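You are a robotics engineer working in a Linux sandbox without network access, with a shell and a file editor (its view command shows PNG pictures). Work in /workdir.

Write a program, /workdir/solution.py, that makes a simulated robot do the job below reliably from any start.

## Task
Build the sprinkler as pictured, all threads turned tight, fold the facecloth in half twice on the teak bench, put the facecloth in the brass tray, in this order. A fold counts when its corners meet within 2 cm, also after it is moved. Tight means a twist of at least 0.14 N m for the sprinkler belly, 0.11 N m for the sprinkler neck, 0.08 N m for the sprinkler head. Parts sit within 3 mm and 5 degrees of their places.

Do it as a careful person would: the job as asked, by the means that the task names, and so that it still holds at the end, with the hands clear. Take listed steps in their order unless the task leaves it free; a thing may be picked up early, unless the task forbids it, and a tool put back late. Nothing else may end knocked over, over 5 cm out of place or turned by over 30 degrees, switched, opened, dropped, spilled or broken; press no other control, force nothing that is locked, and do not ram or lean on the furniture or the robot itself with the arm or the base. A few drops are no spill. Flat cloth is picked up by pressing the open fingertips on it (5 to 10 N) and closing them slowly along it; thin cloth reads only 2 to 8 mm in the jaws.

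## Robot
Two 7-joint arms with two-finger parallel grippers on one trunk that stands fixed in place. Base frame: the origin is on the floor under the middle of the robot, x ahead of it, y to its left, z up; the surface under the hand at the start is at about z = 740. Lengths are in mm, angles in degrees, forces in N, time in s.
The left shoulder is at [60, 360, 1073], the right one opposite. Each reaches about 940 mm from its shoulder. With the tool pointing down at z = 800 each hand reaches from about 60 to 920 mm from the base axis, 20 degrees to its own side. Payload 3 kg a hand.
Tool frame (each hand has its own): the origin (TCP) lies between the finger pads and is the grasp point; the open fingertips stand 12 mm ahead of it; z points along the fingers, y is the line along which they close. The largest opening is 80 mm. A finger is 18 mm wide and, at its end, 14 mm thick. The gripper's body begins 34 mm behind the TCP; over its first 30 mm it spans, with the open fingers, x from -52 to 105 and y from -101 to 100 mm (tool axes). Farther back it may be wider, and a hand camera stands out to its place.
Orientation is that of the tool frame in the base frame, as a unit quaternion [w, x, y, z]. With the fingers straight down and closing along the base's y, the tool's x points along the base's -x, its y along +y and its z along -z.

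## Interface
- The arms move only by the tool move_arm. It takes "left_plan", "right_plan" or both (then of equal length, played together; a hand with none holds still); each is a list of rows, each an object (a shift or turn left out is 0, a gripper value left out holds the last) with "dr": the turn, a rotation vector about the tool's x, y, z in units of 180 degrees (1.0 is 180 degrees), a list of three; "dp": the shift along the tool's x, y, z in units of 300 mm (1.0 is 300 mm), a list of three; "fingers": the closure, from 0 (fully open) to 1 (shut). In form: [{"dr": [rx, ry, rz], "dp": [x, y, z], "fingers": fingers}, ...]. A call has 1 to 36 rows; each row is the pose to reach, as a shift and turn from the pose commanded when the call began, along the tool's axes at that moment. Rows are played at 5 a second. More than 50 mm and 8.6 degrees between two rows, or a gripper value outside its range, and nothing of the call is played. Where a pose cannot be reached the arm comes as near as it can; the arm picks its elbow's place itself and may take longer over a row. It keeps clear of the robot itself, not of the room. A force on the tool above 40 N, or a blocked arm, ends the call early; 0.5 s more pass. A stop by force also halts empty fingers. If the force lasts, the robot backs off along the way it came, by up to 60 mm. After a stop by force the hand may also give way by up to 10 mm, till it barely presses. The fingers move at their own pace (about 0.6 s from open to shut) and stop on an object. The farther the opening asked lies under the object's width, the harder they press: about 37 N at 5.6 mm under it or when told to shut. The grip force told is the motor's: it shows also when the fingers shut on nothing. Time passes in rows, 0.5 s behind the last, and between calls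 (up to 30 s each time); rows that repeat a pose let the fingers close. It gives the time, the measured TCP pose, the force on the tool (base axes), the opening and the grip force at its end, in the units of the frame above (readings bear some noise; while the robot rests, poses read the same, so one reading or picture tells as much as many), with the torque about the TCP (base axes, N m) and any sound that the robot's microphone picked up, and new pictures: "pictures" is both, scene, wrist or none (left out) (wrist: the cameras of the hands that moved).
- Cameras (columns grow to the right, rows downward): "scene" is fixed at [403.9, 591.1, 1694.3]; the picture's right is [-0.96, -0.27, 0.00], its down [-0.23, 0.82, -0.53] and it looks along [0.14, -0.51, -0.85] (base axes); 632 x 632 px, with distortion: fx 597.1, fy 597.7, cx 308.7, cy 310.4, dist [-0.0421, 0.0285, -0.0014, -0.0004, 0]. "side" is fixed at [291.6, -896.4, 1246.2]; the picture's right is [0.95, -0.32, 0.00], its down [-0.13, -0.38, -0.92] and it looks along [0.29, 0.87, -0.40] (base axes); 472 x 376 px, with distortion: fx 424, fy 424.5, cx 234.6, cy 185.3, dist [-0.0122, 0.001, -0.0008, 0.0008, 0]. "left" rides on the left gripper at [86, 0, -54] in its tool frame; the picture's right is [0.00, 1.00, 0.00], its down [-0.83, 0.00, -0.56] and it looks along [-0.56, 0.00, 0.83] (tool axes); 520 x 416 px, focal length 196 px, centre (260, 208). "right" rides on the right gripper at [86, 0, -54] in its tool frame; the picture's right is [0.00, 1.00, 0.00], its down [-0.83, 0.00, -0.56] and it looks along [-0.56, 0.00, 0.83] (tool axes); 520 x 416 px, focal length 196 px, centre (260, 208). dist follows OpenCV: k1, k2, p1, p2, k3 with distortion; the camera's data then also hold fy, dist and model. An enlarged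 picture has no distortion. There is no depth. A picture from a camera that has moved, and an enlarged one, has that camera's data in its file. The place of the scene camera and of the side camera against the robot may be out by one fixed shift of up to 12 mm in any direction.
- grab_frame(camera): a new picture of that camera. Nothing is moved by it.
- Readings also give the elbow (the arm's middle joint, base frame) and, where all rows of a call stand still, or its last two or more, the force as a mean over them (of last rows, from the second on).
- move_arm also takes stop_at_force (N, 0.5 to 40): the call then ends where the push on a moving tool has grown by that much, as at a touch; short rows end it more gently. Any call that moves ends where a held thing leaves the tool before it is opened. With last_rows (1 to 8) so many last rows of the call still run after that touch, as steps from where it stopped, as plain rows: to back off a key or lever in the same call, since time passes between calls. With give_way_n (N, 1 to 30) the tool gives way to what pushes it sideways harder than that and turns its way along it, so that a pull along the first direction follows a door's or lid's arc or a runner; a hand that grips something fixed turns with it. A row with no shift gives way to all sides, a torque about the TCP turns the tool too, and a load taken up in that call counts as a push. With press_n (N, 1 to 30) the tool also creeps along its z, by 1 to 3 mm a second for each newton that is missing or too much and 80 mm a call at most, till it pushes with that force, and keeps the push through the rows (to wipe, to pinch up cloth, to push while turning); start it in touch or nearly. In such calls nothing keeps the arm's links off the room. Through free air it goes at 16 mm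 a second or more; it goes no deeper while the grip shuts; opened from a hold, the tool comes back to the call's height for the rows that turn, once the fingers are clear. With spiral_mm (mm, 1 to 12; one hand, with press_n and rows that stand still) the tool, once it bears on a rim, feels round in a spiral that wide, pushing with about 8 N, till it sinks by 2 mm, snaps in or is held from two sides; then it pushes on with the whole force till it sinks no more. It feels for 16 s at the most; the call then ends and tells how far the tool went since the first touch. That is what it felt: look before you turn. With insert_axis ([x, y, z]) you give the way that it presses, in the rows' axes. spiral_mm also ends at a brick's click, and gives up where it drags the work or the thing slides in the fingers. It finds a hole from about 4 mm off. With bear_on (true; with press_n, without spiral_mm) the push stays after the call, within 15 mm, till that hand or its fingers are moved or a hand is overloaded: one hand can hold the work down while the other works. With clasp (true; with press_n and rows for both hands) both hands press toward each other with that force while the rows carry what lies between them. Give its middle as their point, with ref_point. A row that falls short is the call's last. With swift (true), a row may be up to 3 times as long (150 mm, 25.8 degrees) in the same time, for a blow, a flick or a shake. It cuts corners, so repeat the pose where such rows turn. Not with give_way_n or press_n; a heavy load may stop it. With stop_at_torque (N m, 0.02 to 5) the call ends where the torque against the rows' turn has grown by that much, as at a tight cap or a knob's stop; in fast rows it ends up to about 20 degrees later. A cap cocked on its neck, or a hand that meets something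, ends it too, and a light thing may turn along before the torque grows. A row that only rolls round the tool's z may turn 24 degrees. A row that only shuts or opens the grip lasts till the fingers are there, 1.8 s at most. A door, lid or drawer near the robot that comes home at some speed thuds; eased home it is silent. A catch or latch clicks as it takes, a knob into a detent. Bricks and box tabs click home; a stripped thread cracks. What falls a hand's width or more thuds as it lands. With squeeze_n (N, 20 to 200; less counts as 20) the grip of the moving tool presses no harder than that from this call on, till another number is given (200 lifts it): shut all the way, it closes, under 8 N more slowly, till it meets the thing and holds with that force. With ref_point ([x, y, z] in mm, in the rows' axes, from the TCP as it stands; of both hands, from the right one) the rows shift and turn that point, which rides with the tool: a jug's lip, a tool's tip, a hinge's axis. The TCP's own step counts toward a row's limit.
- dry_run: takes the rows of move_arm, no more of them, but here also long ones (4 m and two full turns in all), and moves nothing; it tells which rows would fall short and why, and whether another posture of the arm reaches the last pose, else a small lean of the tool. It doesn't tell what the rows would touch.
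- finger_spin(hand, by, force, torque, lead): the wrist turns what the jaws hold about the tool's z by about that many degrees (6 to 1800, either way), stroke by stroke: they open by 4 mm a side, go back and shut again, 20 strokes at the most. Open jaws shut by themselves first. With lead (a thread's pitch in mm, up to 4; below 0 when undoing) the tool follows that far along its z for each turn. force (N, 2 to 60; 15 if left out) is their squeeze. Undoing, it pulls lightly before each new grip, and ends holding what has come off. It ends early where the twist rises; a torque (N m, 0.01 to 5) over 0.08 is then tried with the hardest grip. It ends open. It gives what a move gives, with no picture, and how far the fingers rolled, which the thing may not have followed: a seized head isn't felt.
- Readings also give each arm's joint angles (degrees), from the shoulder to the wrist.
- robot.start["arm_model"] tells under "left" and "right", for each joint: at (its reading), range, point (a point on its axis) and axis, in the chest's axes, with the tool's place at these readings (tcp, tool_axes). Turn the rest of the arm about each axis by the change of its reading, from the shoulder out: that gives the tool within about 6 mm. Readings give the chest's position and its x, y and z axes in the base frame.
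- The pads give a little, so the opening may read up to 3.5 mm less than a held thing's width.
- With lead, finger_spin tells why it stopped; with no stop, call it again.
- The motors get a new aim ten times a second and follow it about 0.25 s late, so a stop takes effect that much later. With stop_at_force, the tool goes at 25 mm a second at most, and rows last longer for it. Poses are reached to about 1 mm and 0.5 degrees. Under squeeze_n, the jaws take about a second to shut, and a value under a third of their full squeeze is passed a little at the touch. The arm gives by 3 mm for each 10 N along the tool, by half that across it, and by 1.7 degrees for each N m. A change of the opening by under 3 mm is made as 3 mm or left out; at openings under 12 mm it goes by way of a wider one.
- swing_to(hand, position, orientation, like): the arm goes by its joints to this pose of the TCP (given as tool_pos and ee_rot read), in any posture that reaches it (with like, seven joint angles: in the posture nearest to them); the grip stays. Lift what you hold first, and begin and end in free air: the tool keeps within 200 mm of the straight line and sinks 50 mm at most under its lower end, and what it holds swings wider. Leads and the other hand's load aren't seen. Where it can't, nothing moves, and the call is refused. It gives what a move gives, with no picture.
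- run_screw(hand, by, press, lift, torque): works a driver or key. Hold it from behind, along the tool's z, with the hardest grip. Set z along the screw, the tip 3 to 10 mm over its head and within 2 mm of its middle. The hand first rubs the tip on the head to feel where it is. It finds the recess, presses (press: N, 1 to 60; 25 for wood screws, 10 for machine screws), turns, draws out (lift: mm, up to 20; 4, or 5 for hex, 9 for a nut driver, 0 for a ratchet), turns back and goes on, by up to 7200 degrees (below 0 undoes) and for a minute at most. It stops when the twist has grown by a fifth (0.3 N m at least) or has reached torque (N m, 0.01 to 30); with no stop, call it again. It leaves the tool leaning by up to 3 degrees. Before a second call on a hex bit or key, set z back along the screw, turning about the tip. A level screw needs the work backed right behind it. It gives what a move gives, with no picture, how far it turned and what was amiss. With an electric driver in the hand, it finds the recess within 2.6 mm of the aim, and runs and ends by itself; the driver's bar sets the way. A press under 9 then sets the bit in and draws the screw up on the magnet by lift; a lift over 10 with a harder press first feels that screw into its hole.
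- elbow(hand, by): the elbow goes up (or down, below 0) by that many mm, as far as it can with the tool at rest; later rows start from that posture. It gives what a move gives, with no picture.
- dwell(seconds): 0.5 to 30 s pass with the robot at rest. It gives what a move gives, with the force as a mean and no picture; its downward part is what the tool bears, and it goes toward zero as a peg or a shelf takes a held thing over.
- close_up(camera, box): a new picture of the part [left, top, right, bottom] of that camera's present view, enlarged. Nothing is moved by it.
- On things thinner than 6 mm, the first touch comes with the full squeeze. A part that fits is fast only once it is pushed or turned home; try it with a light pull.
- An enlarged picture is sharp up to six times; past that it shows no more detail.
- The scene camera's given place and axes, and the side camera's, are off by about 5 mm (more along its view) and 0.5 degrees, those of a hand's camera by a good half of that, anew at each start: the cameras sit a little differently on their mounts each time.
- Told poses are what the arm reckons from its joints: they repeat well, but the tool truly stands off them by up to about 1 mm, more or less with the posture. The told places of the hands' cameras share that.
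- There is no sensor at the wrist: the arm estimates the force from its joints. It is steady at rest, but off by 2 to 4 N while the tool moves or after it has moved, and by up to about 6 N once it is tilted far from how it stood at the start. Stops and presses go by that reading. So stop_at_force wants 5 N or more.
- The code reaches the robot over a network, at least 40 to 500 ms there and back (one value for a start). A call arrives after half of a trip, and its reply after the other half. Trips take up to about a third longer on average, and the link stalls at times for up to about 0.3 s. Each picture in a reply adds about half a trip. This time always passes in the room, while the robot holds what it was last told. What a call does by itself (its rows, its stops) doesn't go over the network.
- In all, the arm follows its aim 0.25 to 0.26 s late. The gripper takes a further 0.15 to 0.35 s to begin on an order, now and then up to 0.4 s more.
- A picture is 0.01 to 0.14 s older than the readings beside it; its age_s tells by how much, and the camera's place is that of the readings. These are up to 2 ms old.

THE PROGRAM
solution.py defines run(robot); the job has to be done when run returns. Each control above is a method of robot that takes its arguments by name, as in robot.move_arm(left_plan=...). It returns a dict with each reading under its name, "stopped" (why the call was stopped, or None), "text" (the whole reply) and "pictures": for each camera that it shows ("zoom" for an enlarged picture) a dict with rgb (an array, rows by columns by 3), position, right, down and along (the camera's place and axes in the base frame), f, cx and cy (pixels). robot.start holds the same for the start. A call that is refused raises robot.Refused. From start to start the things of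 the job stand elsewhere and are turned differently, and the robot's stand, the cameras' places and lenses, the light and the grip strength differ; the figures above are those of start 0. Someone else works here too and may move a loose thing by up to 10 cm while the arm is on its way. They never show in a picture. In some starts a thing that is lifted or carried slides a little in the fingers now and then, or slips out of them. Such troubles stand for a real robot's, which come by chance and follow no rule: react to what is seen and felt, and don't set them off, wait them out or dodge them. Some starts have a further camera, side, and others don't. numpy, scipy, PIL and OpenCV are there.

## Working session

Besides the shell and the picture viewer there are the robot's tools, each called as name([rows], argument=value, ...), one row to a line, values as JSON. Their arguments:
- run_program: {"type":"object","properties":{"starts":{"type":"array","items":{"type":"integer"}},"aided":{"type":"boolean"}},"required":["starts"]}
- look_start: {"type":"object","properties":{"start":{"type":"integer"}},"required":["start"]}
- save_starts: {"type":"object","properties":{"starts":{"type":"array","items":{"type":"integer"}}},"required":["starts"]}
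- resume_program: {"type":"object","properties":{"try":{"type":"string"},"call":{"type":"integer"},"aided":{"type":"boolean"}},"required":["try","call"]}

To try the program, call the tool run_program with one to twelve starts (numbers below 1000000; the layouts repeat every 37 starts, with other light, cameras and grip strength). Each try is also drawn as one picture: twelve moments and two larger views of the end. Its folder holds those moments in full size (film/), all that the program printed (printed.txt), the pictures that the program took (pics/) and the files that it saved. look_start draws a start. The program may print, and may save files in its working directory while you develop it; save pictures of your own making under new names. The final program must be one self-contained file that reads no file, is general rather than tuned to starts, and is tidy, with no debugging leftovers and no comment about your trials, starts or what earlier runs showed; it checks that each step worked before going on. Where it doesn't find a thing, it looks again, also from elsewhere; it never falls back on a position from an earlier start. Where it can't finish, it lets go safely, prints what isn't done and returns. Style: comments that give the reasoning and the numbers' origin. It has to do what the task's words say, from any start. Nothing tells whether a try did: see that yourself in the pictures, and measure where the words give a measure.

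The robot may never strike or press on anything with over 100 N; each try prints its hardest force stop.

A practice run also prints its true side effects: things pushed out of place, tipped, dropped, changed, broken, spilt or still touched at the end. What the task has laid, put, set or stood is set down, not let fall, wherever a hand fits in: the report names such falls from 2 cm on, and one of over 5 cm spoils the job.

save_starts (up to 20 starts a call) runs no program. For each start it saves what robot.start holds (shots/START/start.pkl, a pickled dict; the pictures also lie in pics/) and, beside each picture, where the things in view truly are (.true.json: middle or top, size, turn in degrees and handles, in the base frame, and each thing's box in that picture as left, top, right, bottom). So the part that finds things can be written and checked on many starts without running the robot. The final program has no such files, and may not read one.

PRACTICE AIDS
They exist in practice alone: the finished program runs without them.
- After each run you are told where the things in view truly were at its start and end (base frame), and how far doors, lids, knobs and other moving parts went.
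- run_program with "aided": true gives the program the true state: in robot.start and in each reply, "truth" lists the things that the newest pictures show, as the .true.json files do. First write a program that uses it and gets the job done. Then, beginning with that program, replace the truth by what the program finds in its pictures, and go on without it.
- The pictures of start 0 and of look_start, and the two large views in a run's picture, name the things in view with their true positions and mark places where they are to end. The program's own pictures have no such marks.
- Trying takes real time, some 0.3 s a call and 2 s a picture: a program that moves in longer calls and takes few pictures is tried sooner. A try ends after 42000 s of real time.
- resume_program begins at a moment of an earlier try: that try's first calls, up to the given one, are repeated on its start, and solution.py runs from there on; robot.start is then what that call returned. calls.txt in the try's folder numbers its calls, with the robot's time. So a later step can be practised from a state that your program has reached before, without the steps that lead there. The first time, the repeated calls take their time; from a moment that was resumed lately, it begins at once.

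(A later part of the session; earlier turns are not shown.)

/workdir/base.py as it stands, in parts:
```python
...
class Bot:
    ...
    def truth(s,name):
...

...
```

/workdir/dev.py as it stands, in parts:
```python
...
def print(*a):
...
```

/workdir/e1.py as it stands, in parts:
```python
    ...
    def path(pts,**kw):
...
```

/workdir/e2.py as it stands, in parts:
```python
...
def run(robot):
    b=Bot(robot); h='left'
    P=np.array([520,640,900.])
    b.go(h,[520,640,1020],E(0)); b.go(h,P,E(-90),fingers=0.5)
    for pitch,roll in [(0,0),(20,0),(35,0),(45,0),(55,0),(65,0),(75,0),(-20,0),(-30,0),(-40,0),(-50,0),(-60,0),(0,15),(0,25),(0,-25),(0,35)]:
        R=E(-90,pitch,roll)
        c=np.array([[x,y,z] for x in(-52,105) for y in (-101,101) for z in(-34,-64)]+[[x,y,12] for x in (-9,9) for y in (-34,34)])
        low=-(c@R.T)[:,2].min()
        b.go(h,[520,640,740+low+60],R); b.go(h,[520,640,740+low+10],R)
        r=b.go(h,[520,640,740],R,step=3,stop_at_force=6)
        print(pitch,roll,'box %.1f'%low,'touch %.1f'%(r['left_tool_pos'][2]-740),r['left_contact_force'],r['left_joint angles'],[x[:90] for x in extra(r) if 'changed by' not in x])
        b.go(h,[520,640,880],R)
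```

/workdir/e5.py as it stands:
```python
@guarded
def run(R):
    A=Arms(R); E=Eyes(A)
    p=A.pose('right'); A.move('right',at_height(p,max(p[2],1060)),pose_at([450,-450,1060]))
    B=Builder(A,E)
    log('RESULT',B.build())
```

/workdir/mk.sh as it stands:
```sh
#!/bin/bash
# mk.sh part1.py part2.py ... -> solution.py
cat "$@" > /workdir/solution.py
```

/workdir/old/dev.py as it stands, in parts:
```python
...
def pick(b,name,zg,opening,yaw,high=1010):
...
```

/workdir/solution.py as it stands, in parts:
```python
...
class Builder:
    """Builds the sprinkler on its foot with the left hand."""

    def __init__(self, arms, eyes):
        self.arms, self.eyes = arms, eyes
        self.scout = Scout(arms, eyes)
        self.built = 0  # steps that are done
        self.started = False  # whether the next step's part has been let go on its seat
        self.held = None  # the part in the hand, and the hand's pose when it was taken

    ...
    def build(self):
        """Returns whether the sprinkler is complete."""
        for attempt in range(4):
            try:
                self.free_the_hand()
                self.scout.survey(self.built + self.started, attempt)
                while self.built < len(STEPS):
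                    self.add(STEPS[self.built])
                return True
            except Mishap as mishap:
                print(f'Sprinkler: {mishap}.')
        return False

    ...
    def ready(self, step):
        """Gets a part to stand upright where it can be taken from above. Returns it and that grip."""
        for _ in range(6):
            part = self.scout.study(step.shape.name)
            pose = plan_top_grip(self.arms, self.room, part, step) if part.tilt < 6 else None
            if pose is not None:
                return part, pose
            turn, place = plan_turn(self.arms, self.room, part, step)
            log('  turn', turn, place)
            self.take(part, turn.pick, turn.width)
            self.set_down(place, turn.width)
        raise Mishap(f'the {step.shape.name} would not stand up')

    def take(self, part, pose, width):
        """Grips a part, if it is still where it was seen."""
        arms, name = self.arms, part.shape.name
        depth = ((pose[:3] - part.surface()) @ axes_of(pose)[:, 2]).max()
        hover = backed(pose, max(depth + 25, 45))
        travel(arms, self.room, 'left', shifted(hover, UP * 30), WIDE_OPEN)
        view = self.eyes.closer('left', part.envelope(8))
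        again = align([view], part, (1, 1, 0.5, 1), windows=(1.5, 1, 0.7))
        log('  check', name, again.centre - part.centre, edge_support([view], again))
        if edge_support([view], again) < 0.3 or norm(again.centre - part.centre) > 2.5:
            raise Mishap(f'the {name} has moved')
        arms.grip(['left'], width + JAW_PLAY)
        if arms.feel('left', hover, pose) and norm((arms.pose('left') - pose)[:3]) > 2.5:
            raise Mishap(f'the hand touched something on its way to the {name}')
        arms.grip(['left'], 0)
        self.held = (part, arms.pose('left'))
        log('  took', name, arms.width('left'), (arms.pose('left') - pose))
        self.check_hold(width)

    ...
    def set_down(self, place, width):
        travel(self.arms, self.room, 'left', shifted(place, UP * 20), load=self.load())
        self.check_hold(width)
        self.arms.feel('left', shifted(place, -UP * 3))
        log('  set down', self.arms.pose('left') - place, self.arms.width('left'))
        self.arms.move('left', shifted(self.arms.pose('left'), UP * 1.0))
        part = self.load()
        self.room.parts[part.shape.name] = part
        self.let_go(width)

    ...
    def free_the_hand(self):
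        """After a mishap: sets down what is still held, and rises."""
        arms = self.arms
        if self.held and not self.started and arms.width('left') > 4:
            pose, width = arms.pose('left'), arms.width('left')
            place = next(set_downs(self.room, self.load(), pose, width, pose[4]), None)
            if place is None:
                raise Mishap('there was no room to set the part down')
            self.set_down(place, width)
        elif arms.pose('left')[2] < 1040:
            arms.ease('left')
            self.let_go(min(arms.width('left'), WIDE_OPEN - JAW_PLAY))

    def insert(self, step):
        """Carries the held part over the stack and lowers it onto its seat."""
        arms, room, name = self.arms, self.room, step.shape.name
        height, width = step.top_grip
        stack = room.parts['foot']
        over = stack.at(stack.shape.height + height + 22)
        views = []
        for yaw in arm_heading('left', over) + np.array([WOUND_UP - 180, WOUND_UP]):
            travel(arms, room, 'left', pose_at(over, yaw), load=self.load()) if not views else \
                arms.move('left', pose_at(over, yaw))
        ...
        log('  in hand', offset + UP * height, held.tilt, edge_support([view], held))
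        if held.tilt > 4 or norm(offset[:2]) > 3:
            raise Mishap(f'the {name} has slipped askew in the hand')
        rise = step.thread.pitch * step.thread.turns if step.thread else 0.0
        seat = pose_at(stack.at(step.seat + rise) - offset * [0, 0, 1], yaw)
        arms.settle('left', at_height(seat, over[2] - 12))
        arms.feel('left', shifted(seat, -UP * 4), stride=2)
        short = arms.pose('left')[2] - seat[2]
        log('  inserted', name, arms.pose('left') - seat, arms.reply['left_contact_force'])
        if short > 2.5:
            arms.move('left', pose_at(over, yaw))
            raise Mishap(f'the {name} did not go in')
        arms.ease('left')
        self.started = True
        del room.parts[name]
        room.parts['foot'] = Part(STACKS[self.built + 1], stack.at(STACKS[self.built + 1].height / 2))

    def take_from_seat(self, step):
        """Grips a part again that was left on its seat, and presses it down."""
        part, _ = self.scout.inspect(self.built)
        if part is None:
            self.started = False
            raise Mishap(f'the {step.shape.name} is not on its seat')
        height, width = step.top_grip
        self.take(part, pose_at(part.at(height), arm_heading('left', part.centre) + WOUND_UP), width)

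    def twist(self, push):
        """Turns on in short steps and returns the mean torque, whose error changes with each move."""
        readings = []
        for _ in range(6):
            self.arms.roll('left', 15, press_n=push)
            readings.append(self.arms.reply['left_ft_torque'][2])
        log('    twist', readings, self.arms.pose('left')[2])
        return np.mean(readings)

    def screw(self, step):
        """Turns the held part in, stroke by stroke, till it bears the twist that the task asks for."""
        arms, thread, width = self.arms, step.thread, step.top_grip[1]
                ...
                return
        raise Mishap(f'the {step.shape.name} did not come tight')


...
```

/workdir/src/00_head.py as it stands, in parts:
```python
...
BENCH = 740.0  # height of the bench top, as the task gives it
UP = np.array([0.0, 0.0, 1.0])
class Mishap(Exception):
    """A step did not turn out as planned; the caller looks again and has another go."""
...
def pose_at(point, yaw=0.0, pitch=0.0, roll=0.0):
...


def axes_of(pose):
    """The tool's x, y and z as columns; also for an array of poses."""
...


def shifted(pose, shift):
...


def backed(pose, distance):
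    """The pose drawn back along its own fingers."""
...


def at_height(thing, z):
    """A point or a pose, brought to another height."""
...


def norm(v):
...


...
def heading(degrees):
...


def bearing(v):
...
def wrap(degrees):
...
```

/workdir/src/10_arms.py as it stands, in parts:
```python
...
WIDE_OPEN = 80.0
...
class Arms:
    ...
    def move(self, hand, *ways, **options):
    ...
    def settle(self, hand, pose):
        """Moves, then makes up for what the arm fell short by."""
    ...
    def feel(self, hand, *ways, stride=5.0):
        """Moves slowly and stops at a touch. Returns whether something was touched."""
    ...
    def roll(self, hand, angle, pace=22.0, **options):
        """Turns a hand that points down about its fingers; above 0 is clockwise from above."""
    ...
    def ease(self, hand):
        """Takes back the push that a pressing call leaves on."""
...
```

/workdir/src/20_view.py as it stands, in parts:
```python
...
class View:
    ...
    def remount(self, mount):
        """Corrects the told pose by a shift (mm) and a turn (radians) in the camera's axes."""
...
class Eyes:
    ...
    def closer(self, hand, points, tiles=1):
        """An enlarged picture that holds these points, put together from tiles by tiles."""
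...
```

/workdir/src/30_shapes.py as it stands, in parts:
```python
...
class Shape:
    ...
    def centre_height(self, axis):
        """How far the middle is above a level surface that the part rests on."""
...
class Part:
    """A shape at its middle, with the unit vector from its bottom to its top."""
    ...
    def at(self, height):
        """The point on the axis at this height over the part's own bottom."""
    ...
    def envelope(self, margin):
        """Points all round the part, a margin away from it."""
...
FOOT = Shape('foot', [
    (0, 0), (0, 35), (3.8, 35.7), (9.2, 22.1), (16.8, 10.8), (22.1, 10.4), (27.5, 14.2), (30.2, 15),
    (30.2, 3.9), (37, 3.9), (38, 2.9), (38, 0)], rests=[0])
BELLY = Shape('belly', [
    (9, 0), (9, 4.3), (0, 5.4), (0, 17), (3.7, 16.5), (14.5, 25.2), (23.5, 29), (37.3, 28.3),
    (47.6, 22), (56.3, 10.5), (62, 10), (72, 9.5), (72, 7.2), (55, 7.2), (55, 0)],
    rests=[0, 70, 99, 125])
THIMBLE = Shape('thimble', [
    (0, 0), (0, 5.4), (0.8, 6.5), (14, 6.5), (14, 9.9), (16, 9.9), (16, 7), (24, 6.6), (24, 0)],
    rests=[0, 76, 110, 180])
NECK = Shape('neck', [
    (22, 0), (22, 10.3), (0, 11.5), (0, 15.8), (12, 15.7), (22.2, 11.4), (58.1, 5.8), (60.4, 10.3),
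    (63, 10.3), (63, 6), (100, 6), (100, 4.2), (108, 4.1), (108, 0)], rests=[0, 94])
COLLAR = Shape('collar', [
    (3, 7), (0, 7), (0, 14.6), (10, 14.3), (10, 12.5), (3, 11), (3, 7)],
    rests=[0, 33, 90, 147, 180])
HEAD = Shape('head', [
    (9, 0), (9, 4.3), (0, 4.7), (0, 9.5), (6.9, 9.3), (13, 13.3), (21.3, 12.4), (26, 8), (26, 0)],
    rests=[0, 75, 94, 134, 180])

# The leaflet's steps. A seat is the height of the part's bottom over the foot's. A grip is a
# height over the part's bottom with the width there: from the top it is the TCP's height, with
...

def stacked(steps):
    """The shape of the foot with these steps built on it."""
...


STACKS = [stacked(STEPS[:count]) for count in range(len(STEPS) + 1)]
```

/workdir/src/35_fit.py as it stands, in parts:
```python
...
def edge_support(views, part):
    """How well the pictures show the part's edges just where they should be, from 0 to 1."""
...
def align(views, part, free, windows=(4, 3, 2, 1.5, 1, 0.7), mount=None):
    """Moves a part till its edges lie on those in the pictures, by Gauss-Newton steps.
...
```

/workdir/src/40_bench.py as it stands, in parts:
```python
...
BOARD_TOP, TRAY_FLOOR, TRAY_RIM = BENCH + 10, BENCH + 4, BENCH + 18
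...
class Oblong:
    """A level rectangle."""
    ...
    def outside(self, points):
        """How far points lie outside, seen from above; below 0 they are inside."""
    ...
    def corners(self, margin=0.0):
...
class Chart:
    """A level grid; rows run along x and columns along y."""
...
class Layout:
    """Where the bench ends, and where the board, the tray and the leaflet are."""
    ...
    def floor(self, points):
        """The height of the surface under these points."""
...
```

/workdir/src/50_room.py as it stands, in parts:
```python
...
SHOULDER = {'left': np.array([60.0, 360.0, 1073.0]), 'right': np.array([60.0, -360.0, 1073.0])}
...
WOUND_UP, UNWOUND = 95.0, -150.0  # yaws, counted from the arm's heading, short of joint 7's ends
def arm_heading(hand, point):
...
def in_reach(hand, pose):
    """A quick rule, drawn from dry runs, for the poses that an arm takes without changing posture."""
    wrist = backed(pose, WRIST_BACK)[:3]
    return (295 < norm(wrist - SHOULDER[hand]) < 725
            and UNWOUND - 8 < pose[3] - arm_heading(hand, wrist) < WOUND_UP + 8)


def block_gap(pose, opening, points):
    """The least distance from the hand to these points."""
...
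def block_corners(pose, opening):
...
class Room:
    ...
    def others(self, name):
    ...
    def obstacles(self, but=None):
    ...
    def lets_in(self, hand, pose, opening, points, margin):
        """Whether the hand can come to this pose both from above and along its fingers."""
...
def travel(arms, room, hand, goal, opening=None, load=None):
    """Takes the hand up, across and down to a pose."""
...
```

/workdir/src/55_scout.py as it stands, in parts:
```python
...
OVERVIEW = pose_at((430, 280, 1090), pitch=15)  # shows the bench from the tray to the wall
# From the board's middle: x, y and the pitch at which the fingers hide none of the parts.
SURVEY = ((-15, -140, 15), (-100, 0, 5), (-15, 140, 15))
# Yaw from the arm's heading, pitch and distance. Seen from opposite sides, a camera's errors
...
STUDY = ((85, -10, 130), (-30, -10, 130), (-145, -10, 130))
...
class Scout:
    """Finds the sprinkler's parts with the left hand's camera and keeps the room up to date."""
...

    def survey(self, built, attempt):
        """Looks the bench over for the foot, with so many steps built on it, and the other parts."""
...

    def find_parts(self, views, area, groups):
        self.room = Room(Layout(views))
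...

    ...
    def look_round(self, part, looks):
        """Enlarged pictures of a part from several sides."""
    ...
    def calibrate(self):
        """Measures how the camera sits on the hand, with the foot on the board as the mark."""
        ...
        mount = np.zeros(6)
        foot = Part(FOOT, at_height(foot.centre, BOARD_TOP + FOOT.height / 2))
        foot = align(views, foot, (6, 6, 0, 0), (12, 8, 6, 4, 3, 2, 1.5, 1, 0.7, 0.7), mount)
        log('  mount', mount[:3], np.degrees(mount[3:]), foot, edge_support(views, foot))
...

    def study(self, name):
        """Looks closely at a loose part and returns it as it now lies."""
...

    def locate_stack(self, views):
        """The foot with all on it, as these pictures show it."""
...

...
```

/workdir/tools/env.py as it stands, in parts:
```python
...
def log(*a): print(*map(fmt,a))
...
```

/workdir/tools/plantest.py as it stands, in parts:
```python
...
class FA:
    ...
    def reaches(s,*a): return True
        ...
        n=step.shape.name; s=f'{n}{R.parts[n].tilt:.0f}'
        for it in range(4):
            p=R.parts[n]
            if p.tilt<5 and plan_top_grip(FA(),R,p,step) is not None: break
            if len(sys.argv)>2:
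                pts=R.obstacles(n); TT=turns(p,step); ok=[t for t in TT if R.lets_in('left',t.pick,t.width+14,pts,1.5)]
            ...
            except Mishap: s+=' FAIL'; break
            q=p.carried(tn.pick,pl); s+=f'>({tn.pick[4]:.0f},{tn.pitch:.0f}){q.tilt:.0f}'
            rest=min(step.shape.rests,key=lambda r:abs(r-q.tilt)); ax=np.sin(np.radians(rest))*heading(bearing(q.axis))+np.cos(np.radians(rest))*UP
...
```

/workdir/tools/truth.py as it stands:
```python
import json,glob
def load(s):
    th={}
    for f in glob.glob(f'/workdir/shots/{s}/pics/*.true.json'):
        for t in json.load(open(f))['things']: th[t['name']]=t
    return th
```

```bash
cd /workdir && cat > src/60_plan.py <<'EOF'


# ---------------------------------------------------------------- planning grips
Grip = namedtuple('Grip', 'pose width opening')
JAW_PLAY = (14.0, 7.0)  # how much wider than a part the jaws come down round it: wished for, least
MARGINS = (12.0, 5.0, 1.5)  # gaps to other things, likewise


def follows(arms, *poses):
    """Whether the left arm gets to each of these poses in turn, coming from above."""
    ways = [way for pose in poses for way in (shifted(pose, UP * 120), pose, shifted(pose, UP * 120))]
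    return arms.reaches('left', *ways)


def top_grip(part, step, yaw):
    height, width = step.top_grip
    return Grip(pose_at(part.at(height), yaw), width, width + JAW_PLAY[0])


def plan_top_grip(arms, room, part, step):
    """The grip that takes an upright part from straight above, or None."""
    points = room.obstacles(part.shape.name)
    yaws = arm_heading('left', part.centre) + np.arange(UNWOUND, WOUND_UP, 7)
    for margin in MARGINS:
        for yaw in sorted(yaws, key=lambda yaw: abs(yaw - arms.pose('left')[3])):
            grip = top_grip(part, step, yaw)
            if room.lets_in('left', grip.pose, grip.opening, points, margin) and follows(arms, grip.pose):
                return grip
    return None


def clearance(part, pose, opening):
    """How far the hand is over the level that the part would rest on."""
    bottom = part.centre[2] - part.shape.centre_height(part.axis)
    return block_corners(pose, opening)[:, 2].min() - bottom


def grips(part, heights, yaws, pitches):
    """The side grips that neither the part nor the ground is in the way of, each with a cost.

    The part may be a little aside of the pads' middle, or ahead of it, toward the tips.
    """
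    surface = part.surface()
    for height, yaw, pitch, aside, ahead in itertools.product(
            heights, yaws, pitches, (-6, 0, 6), (0, 4, 7, 9)):
        pose = pose_at(part.at(height), yaw, pitch)
        pose[:3] -= axes_of(pose) @ [aside, 0, ahead]
        x, y, z = ((surface - pose[:3]) @ axes_of(pose)).T
        width = 2 * np.abs(y[(np.abs(x) < 10) & (np.abs(z) < 13)]).max(initial=0)
        grip = Grip(pose, width, width + JAW_PLAY[0])
        room_below = clearance(part, pose, grip.opening)
        if (grip.opening <= WIDE_OPEN and room_below > 1 and in_reach('left', pose)
                and block_gap(pose, grip.opening, surface) > 1.5):
            yield grip, 0.3 * abs(aside) + 0.06 * ahead ** 2 - min(room_below, 5)


def cheapest_first(entries):
    return [entry[1:] for entry in sorted(entries, key=lambda entry: entry[0])]


def tippings(part, step):
    """Side grips, each with the pitch that tips the part toward upright; the most useful first.

    The hand's body allows 75 to 100 degrees of pitch just over the bench. A part let go within
    15 degrees of upright rocks onto its bottom; one that is tipped too far for that is laid on
    its side first, and one that stands on its head is at least tipped till it topples.
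    """
    goals = [(0, 0), (8, 4), (15, 10)]  # tilt and cost
    goals += [(76, 28), (85, 30), (92, 34), (100, 40)] * int(part.tilt > 105)
    goals += [(112, 48), (125, 56)] * int(part.tilt > 165)
    on_end = min(part.tilt, 180 - part.tilt) < 8
    yaws = np.arange(-180, 120, 25) if on_end else bearing(part.axis) + np.arange(-360, 361, 180)
    found = []
    for grip, cost in grips(part, step.side_grips, yaws, range(-44, 66, 4)):
        yaw, pitch = grip.pose[3:5]
        for goal, more in goals:
            then = pitch + np.sign(part.axis @ heading(yaw)) * (goal - part.tilt)
            tipped = np.r_[grip.pose[:4], then, 0]
            if goal < part.tilt and -60 <= then <= 70:
                room_below = clearance(part.carried(grip.pose, tipped), tipped, grip.opening)
                if room_below > 1.5:
                    more += 0.05 * max(abs(pitch), abs(then)) - min(room_below, 5)
                    found.append((cost + more, grip, then))
    return cheapest_first(found)


def carryings(part):
    """Grips from any side that just carry a hemmed-in part; those square to its axis first."""
    yaws = wrap(bearing(part.axis) + np.arange(0, 360, 15))
    return cheapest_first(
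        (cost + 0.1 * abs(grip.pose[4]) + 0.5 * grip.width, grip, grip.pose[4])
        for grip, cost in grips(part, [part.shape.height / 2], yaws, range(-45, 61, 15)))


def open_spots(room, part):
    """Level places to set a part down at, the most open first."""
    layout = room.layout
    spots = Chart((layout.front + 90, layout.board.centre[1] - 100),
                  (layout.board.centre[0] + 160, layout.wall - 170), 35).points(BENCH).reshape(-1, 3)
    spots = spots[(np.abs(layout.board.outside(spots)) > part.shape.reach + 20)
                  & (layout.tray.outside(spots) > 60)]
    spots[:, 2] = layout.floor(spots)
    taken = np.array([other.centre for other in room.others(part.shape.name)])
    free = norm((spots[:, None] - taken)[..., :2]).min(1)
    stretch = np.abs(norm(spots - SHOULDER['left']) - 560)  # at 560 mm the wrist is freest
    merit = np.minimum(free, 190) - 0.3 * stretch + 0.3 * np.minimum(spots[:, 0] - layout.front, 200)
    return spots[free > 100][np.argsort(-merit[free > 100])]


def set_downs(room, part, grip, pitch):
    """Poses at this pitch that set the gripped part down in the open."""
    points = room.obstacles(part.shape.name)
    for spot in open_spots(room, part)[:12]:
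        for turn in (-90, 90, -120, 60, -60, 0, -30, 30, -150):
            pose = pose_at(spot, arm_heading('left', spot) + turn, pitch)
            carried = part.carried(grip.pose, pose)
            pose[:3] += spot + UP * part.shape.centre_height(carried.axis) - carried.centre
            if room.lets_in('left', pose, grip.opening, points, MARGINS[0]):
                yield pose


def plan_move(arms, room, part, choices):
    """The first of these grips and pitches that there is room for, with a pose to set down from."""
    points = room.obstacles(part.shape.name)
    free = ((narrow, pitch) for play in JAW_PLAY for grip, pitch in choices
            for narrow in [grip._replace(opening=grip.width + play)]
            if room.lets_in('left', grip.pose, narrow.opening, points, MARGINS[-1]))
    for grip, pitch in itertools.islice(free, 25):
        for place in itertools.islice(set_downs(room, part, grip, pitch), 3):
            if follows(arms, grip.pose, place):
                return grip, place
    return None
EOF
cat > src/65_build.py <<'EOF'


# ---------------------------------------------------------------- building the sprinkler
STROKE = WOUND_UP - UNWOUND - 5
# The foot is loose on the board. A light push keeps it still while a thread runs in. It then
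# slips round at about 0.013 N m for each newton, so the push sets the twist and also limits it.
LIGHT_PUSH, FIRM_PUSHES = 7, (13, 17, 21, 24, 24)
# A part finds its seat from about 1.2 mm off, so these aims leave no gap between them.
NUDGES = [np.zeros(3)] + [heading(angle) * reach for reach, count in ((1.4, 6), (2.8, 12))
                          for angle in np.arange(count) * 360 / count]


class Builder:
    """Builds the sprinkler on its foot with the left hand."""

    def __init__(self, arms, eyes):
        self.arms, self.eyes = arms, eyes
        self.scout = Scout(arms, eyes)
        self.built = 0  # steps that are done
        self.started = False  # whether the next step's part has got onto its seat
        self.held = None  # the part in the hand as it lay when it was taken, and the grip

    @property
    def room(self):
        return self.scout.room

    def build(self):
        """Returns whether the sprinkler is complete."""
        for attempt in range(4):
            try:
                self.free_the_hand()
                self.scout.survey(self.built, self.started, attempt)
                while self.built < len(STEPS):
                    self.add(STEPS[self.built])
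                return True
            except Mishap as mishap:
                print(f'Sprinkler: {mishap}.')
        return False

    def add(self, step):
        if self.started:
            part = self.on_its_seat(step)
            self.take(part, top_grip(part, step, arm_heading('left', part.centre) + WOUND_UP))
        else:
            self.take(*self.ready(step))
            self.insert(step)
        if step.thread:
            self.screw(step)
        else:
            self.arms.roll('left', 20, press_n=LIGHT_PUSH)  # a little turn lets it slip home
        self.let_go()
        part = self.on_its_seat(step)
        if abs(part.at(0)[2] - BOARD_TOP - step.seat) > 2.5 or part.tilt > 4:
            raise Mishap(f'the {step.shape.name} is not home')
        self.built, self.started = self.built + 1, False

    def on_its_seat(self, step):
        part = self.scout.inspect(self.built)
        if part is None:
            self.started = False
            raise Mishap(f'the {step.shape.name} is not on its seat')
        return part

    def ready(self, step):
        """Gets a part to stand upright where it can be taken from above. Returns it and that grip."""
        arms, name = self.arms, step.shape.name
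        for _ in range(7):
            part = self.scout.study(name)
            grip = plan_top_grip(arms, self.room, part, step) if part.tilt < 6 else None
            if grip:
                return part, grip
            plan = (part.tilt >= 6 and plan_move(arms, self.room, part, tippings(part, step))
                    or plan_move(arms, self.room, part, carryings(part)))
            loose = [other for other in self.room.others(name) if other.shape.name != 'foot']
            if not plan and loose:  # clear the nearest neighbour away
                nearest = min(loose, key=lambda other: norm(other.surface() - part.centre).min())
                part = self.scout.study(nearest.shape.name)
                plan = plan_move(arms, self.room, part, carryings(part))
            if not plan:
                raise Mishap(f'there was no way to take the {name}')
            log('  move', plan)
            self.take(part, plan[0])
            self.set_down(plan[1])
        raise Mishap(f'the {name} would not stand up')

    def take(self, part, grip):
        """Grips a part, if it is still where it was seen."""
        arms, name, pose = self.arms, part.shape.name, grip.pose
        depth = ((pose[:3] - part.surface()) @ axes_of(pose)[:, 2]).max()
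        hover = backed(pose, max(depth + 25, 45))
        travel(arms, self.room, 'left', shifted(hover, UP * 30), WIDE_OPEN)
        view = self.eyes.closer('left', part.envelope(8))
        again = align([view], part, (1, 1, 0.5, 1), windows=(1.5, 1, 0.7))
        log('  check', name, again.centre - part.centre, edge_support([view], again))
        if edge_support([view], again) < 0.3 or norm(again.centre - part.centre) > 2.5:
            raise Mishap(f'the {name} has moved')
        arms.grip(['left'], grip.opening)
        if arms.feel('left', hover, pose) and norm((arms.pose('left') - pose)[:3]) > 2.5:
            raise Mishap(f'the hand touched something on its way to the {name}')
        arms.grip(['left'], 0)
        self.held = (part, grip._replace(pose=arms.pose('left')))
        log('  took', name, arms.width('left'), grip.width, (arms.pose('left') - pose))
        self.check_hold()

    def check_hold(self):
        part, grip = self.held
        # A part gripped askew, or at a flange, may go over onto a narrower piece.
        if not grip.width / 2 < self.arms.width('left') < grip.width + 5:
            raise Mishap(f'the {part.shape.name} is not properly in the hand')

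    def load(self):
        part, grip = self.held
        return part.carried(grip.pose, self.arms.pose('left'))

    def set_down(self, place):
        arms = self.arms
        travel(arms, self.room, 'left', shifted(place, UP * 20), load=self.load())
        self.check_hold()
        arms.feel('left', shifted(place, -UP * 3))
        log('  set down', arms.pose('left') - place, arms.width('left'))
        arms.move('left', shifted(arms.pose('left'), UP * 1.0))
        part = self.load()
        self.room.parts[part.shape.name] = part
        self.let_go()

    def let_go(self):
        """Takes the push off, opens the jaws just enough, and draws them back off the part."""
        arms = self.arms
        arms.ease('left')
        if self.held:
            arms.grip(['left'], max(self.held[1].opening, arms.width('left') + JAW_PLAY[-1]))
        self.held = None
        pose = arms.pose('left')
        arms.move('left', backed(pose, 15), backed(pose, 55), stride=15)

    def free_the_hand(self):
        """After a mishap: sets down what is still held, and backs off."""
        arms = self.arms
        if self.held and not self.started and arms.width('left') > 4:
            grip = Grip(arms.pose('left'), arms.width('left'), arms.width('left') + JAW_PLAY[0])
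            self.held = (self.load(), grip)
            place = next(set_downs(self.room, *self.held, grip.pose[4]), None)
            if place is None:
                raise Mishap('there was no room to set the part down')
            self.set_down(place)
        elif self.room and arms.pose('left')[2] < 1000:
            self.let_go()

    def foot_of_load(self, step):
        """Where the bottom of the upright part in the hand is, counted from the TCP."""
        pose = self.arms.pose('left')
        fingers = axes_of(pose)[:, 2]
        meant = Part(step.shape, pose[:3] + fingers * (step.top_grip[0] - step.shape.height / 2), -fingers)
        view = self.eyes.closer('left', meant.envelope(8))
        part = align([view], meant, (0.7, 0.7, 3, 2), windows=(4, 3, 2, 1.5, 1, 0.7))
        log('  in hand', part.at(0) - meant.at(0), part.tilt, edge_support([view], part))
        if part.tilt > 4 or norm((part.centre - meant.centre)[:2]) > 3:
            raise Mishap(f'the {step.shape.name} has slipped askew in the hand')
        return part.at(0) - pose[:3]

    def insert(self, step):
        """Carries the held part over the stack and lowers it onto its seat."""
        arms, room, name = self.arms, self.room, step.shape.name
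        stack = room.parts['foot']
        over = stack.at(stack.shape.height + step.top_grip[0] + 22)
        yaw = arm_heading('left', over) + WOUND_UP
        travel(arms, room, 'left', pose_at(over, yaw - 180), load=self.load())
        views = [self.eyes.closer('left', stack.envelope(10))]
        arms.move('left', pose_at(over, yaw))
        views.append(self.eyes.closer('left', stack.envelope(10)))
        self.check_hold()
        stack = self.scout.locate_stack(views, self.built)
        offset = self.foot_of_load(step)
        rise = step.thread.pitch * step.thread.turns if step.thread else 0.0
        seat = pose_at(stack.at(step.seat + rise) - offset, yaw)
        clear = stack.at(stack.shape.height + 5)[2] - offset[2]
        for nudge in NUDGES:
            arms.settle('left', at_height(shifted(seat, nudge), clear))
            arms.feel('left', shifted(seat, nudge - UP * 4), stride=2)
            log('  inserted', name, nudge[:2], arms.pose('left') - seat, arms.reply['left_contact_force'])
            if arms.pose('left')[2] < seat[2] + 2.5:
                break
            arms.move('left', at_height(arms.pose('left'), clear))
        else:
            raise Mishap(f'the {name} did not go in')
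        arms.ease('left')
        self.started = True
        del room.parts[name]
        room.parts['foot'] = stack_at(stack.centre, self.built + 1)

    def twist(self, **options):
        """Turns on in short steps and returns the mean torque, whose error changes with each move."""
        readings = []
        for _ in range(6):
            self.arms.roll('left', 7, **options)
            readings.append(self.arms.reply['left_ft_torque'][2])
        log('    twist', options, np.mean(readings), readings, self.arms.pose('left')[2], self.arms.width('left'))
        return np.mean(readings)

    def wind_back(self, pose, width):
        """Opens the jaws round the part and turns them back for the next stroke."""
        self.arms.ease('left')
        self.arms.grip(['left'], width + 10)
        self.arms.roll('left', self.arms.pose('left')[3] - pose[3])
        self.arms.move('left', pose)

    def screw(self, step):
        """Turns the held part in, stroke by stroke, till it bears the twist that the task asks for."""
        arms, thread, width = self.arms, step.thread, step.top_grip[1]
        start = arms.pose('left')
        home = at_height(start, BOARD_TOP + step.seat + step.top_grip[0])
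        strokes = int(np.ceil(thread.turns * 360 / STROKE))
        for stroke in range(1, strokes + 1):
            arms.roll('left', STROKE, press_n=LIGHT_PUSH)
            log('    stroke', arms.pose('left') - home, arms.width('left'), arms.reply['left_ft_torque'][2])
            self.wind_back(start + (home - start) * stroke / strokes, width)
            if stroke < strokes:
                arms.grip(['left'], 0)
                self.check_hold()
        # What the torque reads with nothing in the jaws, over the same stretch of the turn.
        idle = np.mean([self.twist(), self.twist()])
        for _ in range(4):
            self.wind_back(home, width)
            arms.grip(['left'], 0)
            self.check_hold()
            for push in FIRM_PUSHES:
                if self.twist(press_n=push) - idle > thread.twist:
                    return
        raise Mishap(f'the {step.shape.name} did not come tight')
EOF
python3 - <<'EOF'
s=open('/workdir/src/30_shapes.py').read()
old=s[s.index("# The leaflet's steps."):s.index("def stacked")]
new='''# The leaflet's steps. A seat is the height of the part's bottom over the foot's. The top grip is
# the TCP's height over the part's bottom, with the part upright in the pads' grooves, and the
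# width there; side grips are the heights at which the pads may touch. A thread's twist is the
# task's figure plus 0.03 N m for the error of the reading. The head's passes through all three
# threads, so it is raised to the belly's figure plus twice that error.
Thread = namedtuple('Thread', 'pitch turns twist')
Step = namedtuple('Step', 'shape seat top_grip side_grips thread')
STEPS = [
    Step(BELLY, 30, (70, 19), [31], Thread(1.5, 2.8, 0.17)),
    Step(THIMBLE, 88, (29, 13), [15], None),
    Step(NECK, 92, (78, 12), [80, 36], Thread(2.0, 3.0, 0.14)),
    Step(COLLAR, 155, (14, 29), [5, 7.5], None),
    Step(HEAD, 192, (16, 26), [13, 18], Thread(1.0, 2.4, 0.20)),
]


'''
s=s.replace(old,new)
s+='''

def stack_at(point, count):
    """The foot with so many parts on it, standing on the board."""
    return Part(STACKS[count], at_height(point, BOARD_TOP + STACKS[count].height / 2))
'''
open('/workdir/src/30_shapes.py','w').write(s)

s=open('/workdir/src/55_scout.py').read()
old=s[s.index("    def survey(self"):s.index("    def find_parts")]
new='''    def survey(self, built, started, attempt):
        """Looks the bench over for the foot, with the parts that are on it, and the loose parts."""
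        aside = heading(137 * attempt) * min(25 * attempt, 50)  # each time from other places
        now = self.arms.pose('left')
        self.arms.move('left', at_height(now, max(now[2], 1060)))
        self.arms.move('left', shifted(OVERVIEW, aside), opening=WIDE_OPEN)
        whole = self.eyes.whole('left')
        board = Layout([whole]).board
        # The parts start on the board or just beside it. Later they may be anywhere up to the wall.
        area = Oblong(board.centre + [-20, 90 * bool(attempt), 0], 0, (480, 700) if attempt else (420, 420))
        views = []
        for x, y, pitch in SURVEY[:4 if attempt else 3]:
            spot = np.maximum(board.centre + [x, y, 0] + aside, [350, 0, 1040])
            self.arms.move('left', pose_at(spot, pitch=pitch))
            views.append(self.eyes.closer('left', area.corners(), tiles=2))
        if not self.calibrated:
            self.find_parts([whole, *views], area, [[FOOT]])
            self.calibrate()
            for view in (whole, *views):
                view.remount(self.eyes.mount['left'])
        loose = [step.shape for step in STEPS[built + started:]]
        # A small shape fits inside a large thing, so the large ones are found first.
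        self.find_parts([whole, *views], area, [[STACKS[built + started]]] + [
            [shape] for shape in loose if shape.reach > 30] + [[s for s in loose if s.reach <= 30]])

'''
s=s.replace(old,new)
s=s.replace("SURVEY = ((-15, -140, 15), (-100, 0, 5), (-15, 140, 15))","SURVEY = ((-15, -140, 15), (-100, 0, 5), (-15, 140, 15), (-60, 280, 10))")
s=s.replace("        foot = Part(FOOT, at_height(foot.centre, BOARD_TOP + FOOT.height / 2))\n        foot = align(views, foot, (6","        foot = align(views, stack_at(foot.centre, 0), (6")
old=s[s.index("    def locate_stack"):]
new='''    def locate_stack(self, views, count):
        """The foot with so many parts on it, as these pictures show it."""
        before = stack_at(self.room.parts['foot'].centre, count)
        stack = align(views, before, (8, 8, 0.5, 0), windows=(12, 9, 6, 4, 3, 2, 1.5, 1, 0.7))
        log('  stack', stack, stack.centre - before.centre, [edge_support([v], stack) for v in views])
        if min(edge_support([view], stack) for view in views) < 0.3:
            raise Mishap('the foot was not where it had been')
        return stack

    def inspect(self, built):
        """Looks at the next step's seat. Returns its part, or None if that is not there."""
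        step = STEPS[built]
        whole = stack_at(self.room.parts['foot'].centre, built + 1)
        views = self.look_round(whole, STUDY)
        stack = self.locate_stack(views, built)
        self.room.parts['foot'] = stack_at(stack.centre, built + 1)
        seated = stack.at(step.seat + step.shape.height / 2)
        fits = [align(views, Part(step.shape, seated + UP * rise), (1, 1, 2, 3), windows=(3, 2, 1.5, 1, 0.7))
                for rise in (0, 4, 8)]
        part = max(fits, key=lambda fit: edge_support(views, fit))
        log('  inspect', part, edge_support(views, part), part.centre - seated)
        return part if edge_support(views, part) > 0.3 else None
'''
s=s.replace(old,new)
open('/workdir/src/55_scout.py','w').write(s)

s=open('/workdir/tools/plantest.py').read()
old=s[s.index("            if len(sys.argv)>2:"):s.index("            q=p.carried")]
new='''            plan=(p.tilt>=6 and plan_move(FA(),R,p,tippings(p,step))) or plan_move(FA(),R,p,carryings(p))
            if not plan: s+=' FAIL'; break
            tn,pl=plan
'''
s=s.replace(old,new).replace("q=p.carried(tn.pick,pl); s+=f'>({tn.pick[4]:.0f},{tn.pitch:.0f}){q.tilt:.0f}'","q=p.carried(tn.pose,pl); s+=f'>({tn.pose[4]:.0f},{pl[4]:.0f},w{tn.width:.0f}+{tn.opening-tn.width:.0f}){q.tilt:.0f}'").replace("range(4)","range(5)")
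open('/workdir/tools/plantest.py','w').write(s)
EOF
(python3 tools/plantest.py 1 > v/p1.txt &  python3 tools/plantest.py 2 > v/p2.txt; wait); tail -n 37 v/p1.txt; grep -E "FAIL|LOOP" v/p2.txt
```

```text
0 belly99>(0,0,w58+14)99>(52,-39,w58+14)8 1
1 belly99>(44,-40,w58+14)15 thimble76>(0,0,w26+14)76>(52,-24,w20+14)0 neck96>(-15,-15,w21+14)96>(-28,66,w21+14)0 2
2 incomplete
3 belly99>(52,-39,w58+14)8 neck96>(44,-52,w12+14)0 collar27>(20,-7,w29+14)0 1
4 belly99>(-36,63,w58+14)0 neck96>(30,30,w21+14)96>(-32,62,w26+14)0 head134>(36,-22,w27+14)76>(-20,55,w27+14)0 3
5 belly99>(-16,68,w58+14)15 neck96>(-32,64,w26+14)0 head0>(15,15,w27+14)0 1
6 belly102>(-32,62,w58+14)8 neck96>(-12,69,w23+14)15 collar25>(4,29,w29+14)0 1
7 belly99>(-36,63,w58+14)0 neck96>(0,0,w21+14)96>(-24,70,w21+14)0 2
8 belly99>(44,-40,w58+14)15 thimble180>(52,-16,w20+14)112>(16,-18,w20+14)76>(52,-24,w20+14)0 neck96>(48,-48,w12+14)0 head180>(56,-32,w27+14)92>(-20,59,w27+14)15 4
9 belly99>(0,0,w65+14)99>(60,-39,w58+14)0 neck96>(0,0,w25+14)96>(44,-50,w20+14)0 collar32>(24,-8,w29+14)0 head2 2
10 belly99>(-24,67,w58+14)8 neck96>(0,0,w25+14)96>(52,-42,w12+14)0 2
11 belly99>(60,-39,w58+14)0 thimble76>(30,30,w27+14)76>(52,-24,w20+14)0 neck96>(-32,64,w26+14)0 collar0 FAIL head94>(44,-35,w27+14)15 2
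12 belly99>(36,-48,w58+14)15 neck96>(-30,-30,w27+14)96>(-32,62,w26+14)0 collar23>(-24,-1,w29+14)0 3
13 thimble76>(0,0,w22+14)76>(52,-24,w20+14)0 neck96>(-32,64,w26+14)0 head0>(15,15,w27+14)0 1
14 belly99>(60,-39,w58+14)0 thimble76>(-8,53,w20+14)15 neck96>(-32,64,w21+14)0 1
15 belly99>(-28,63,w58+14)8 thimble0>(15,15,w20+14)0 neck96>(0,0,w21+14)96>(-24,70,w21+14)0 collar0>(15,15,w29+14)0 head75>(0,0,w31+14)75>(-32,43,w27+14)0 3
16 belly99>(-24,67,w58+14)8 neck91>(-15,-15,w21+14)91>(-24,70,w21+14)0 head180>(56,-32,w27+14)92>(-20,59,w27+14)15 5
17 belly99>(-36,63,w58+14)0 thimble0>(15,15,w20+14)0 neck96>(-15,-15,w25+14)96>(-32,62,w26+14)0 head0>(15,15,w27+14)0 3
18 incomplete
19 belly99>(52,-39,w58+14)8 neck96>(48,-40,w22+14)8 1
20 neck96>(-15,-15,w21+14)96>(-24,70,w21+14)0 collar0>(-15,-15,w29+14)0 2
21 belly99>(-36,63,w58+14)0 neck94>(30,30,w21+14)94>(-32,62,w26+14)0 collar0>(0,0,w29+14)0 2
22 belly99>(-36,63,w58+14)0 neck96>(48,-48,w12+14)0 1
23 belly99>(52,-39,w58+14)8 thimble76>(15,15,w27+14)76>(52,-24,w20+14)0 neck96>(0,0,w21+14)96>(-24,70,w21+14)0 head180>(56,-32,w27+14)92>(48,-31,w27+14)15 4
24 belly99>(-16,68,w58+14)15 neck96>(-32,64,w26+14)0 1
25 thimble0>(15,15,w20+14)0 neck96>(40,-41,w23+14)15 1
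26 belly99>(52,-39,w58+14)8 neck96>(-32,64,w26+14)0 collar45>(16,53,w29+14)8 head0>(0,0,w27+14)0 1
27 head0>(0,0,w27+14)0 0
28 belly99>(56,-43,w58+14)0 neck96>(-32,64,w26+14)0 head180>(-24,56,w27+14)100>(-24,55,w27+14)15 3
29 neck96>(0,0,w21+14)96>(-24,70,w21+14)0 collar33>(-4,29,w29+14)0 2
30 belly99>(-24,67,w58+14)8 thimble0>(-15,-15,w20+14)0 neck96>(-28,60,w26+14)8 collar0>(15,15,w29+14)0 1
31 belly99>(-16,68,w58+14)15 1
32 belly99>(15,15,w58+14)99>(-36,63,w58+14)0 thimble0>(-15,-15,w20+14)0 2
33 belly99>(-36,63,w58+14)0 neck96>(48,-48,w12+14)0 1
34 belly99>(36,-48,w58+14)15 neck96>(-15,-15,w21+14)96>(-24,70,w21+14)0 collar46>(44,-2,w29+14)0 head75>(0,0,w30+14)75>(-32,43,w27+14)0 4
35 belly99>(-32,59,w58+14)8 thimble76>(0,0,w21+14)76>(52,-24,w20+14)0 neck96>(-20,68,w25+14)8 collar27>(-28,-1,w29+14)0 head180>(56,-32,w26+14)92>(-24,55,w27+14)15 4
36 belly99>(-36,63,w58+14)0 neck96>(-30,-30,w25+14)96>(-32,62,w26+14)0 2
11 belly99>(-36,63,w58+14)0 thimble76>(30,30,w22+14)76>(52,-24,w20+14)0 neck96>(-32,64,w26+14)0 collar0 FAIL head94>(30,30,w27+14)94>(-32,54,w27+14)8 2
```

```bash
cd /workdir && python3 - <<'EOF'
import sys; sys.path.insert(0,'tools')
import truth, numpy as np
NM={'belly':'sprinkler belly','thimble':'sieve thimble','neck':'sprinkler neck','collar':'petal collar','head':'sprinkler head'}
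for st in range(37):
    T=truth.load(st)
    if 'sprinkler foot' not in T: continue
    f=np.array(T['sprinkler foot']['centre'])
    d={n:round(np.linalg.norm((T[k]['centre']-f)[:2])) for n,k in NM.items() if k in T}
    if min(v for n,v in d.items() if n!='belly')<75 or st==11: print(st,d,f,T['sprinkler board']['centre'])
T=truth.load(11); print({k:T[k]['centre'] for k in NM.values()})
EOF
./mk.sh src/*.py dev.py e5.py
```

```text
11 {'belly': 191, 'thimble': 192, 'neck': 124, 'collar': 89, 'head': 168} [416. 247. 769.] [438.0, 307.0, 745.0]
16 {'belly': 129, 'thimble': 147, 'neck': 73, 'collar': 101, 'head': 271} [445. 194. 769.] [424.0, 256.0, 745.0]
{'sprinkler belly': [560.0, 372.0, 776.0], 'sieve thimble': [275.0, 377.0, 749.0], 'sprinkler neck': [486.0, 349.0, 761.0], 'petal collar': [345.0, 300.0, 755.0], 'sprinkler head': [248.0, 256.0, 753.0]}
```

```bash
cd /workdir && sed -i 's/yaws, range(-45, 61, 15)))/yaws, range(-42, 57, 7)))/' src/60_plan.py && sed -i 's/return (295 < norm/return (290 < norm/' src/50_room.py && ./mk.sh src/*.py dev.py e5.py
```

```text
(no output)
```

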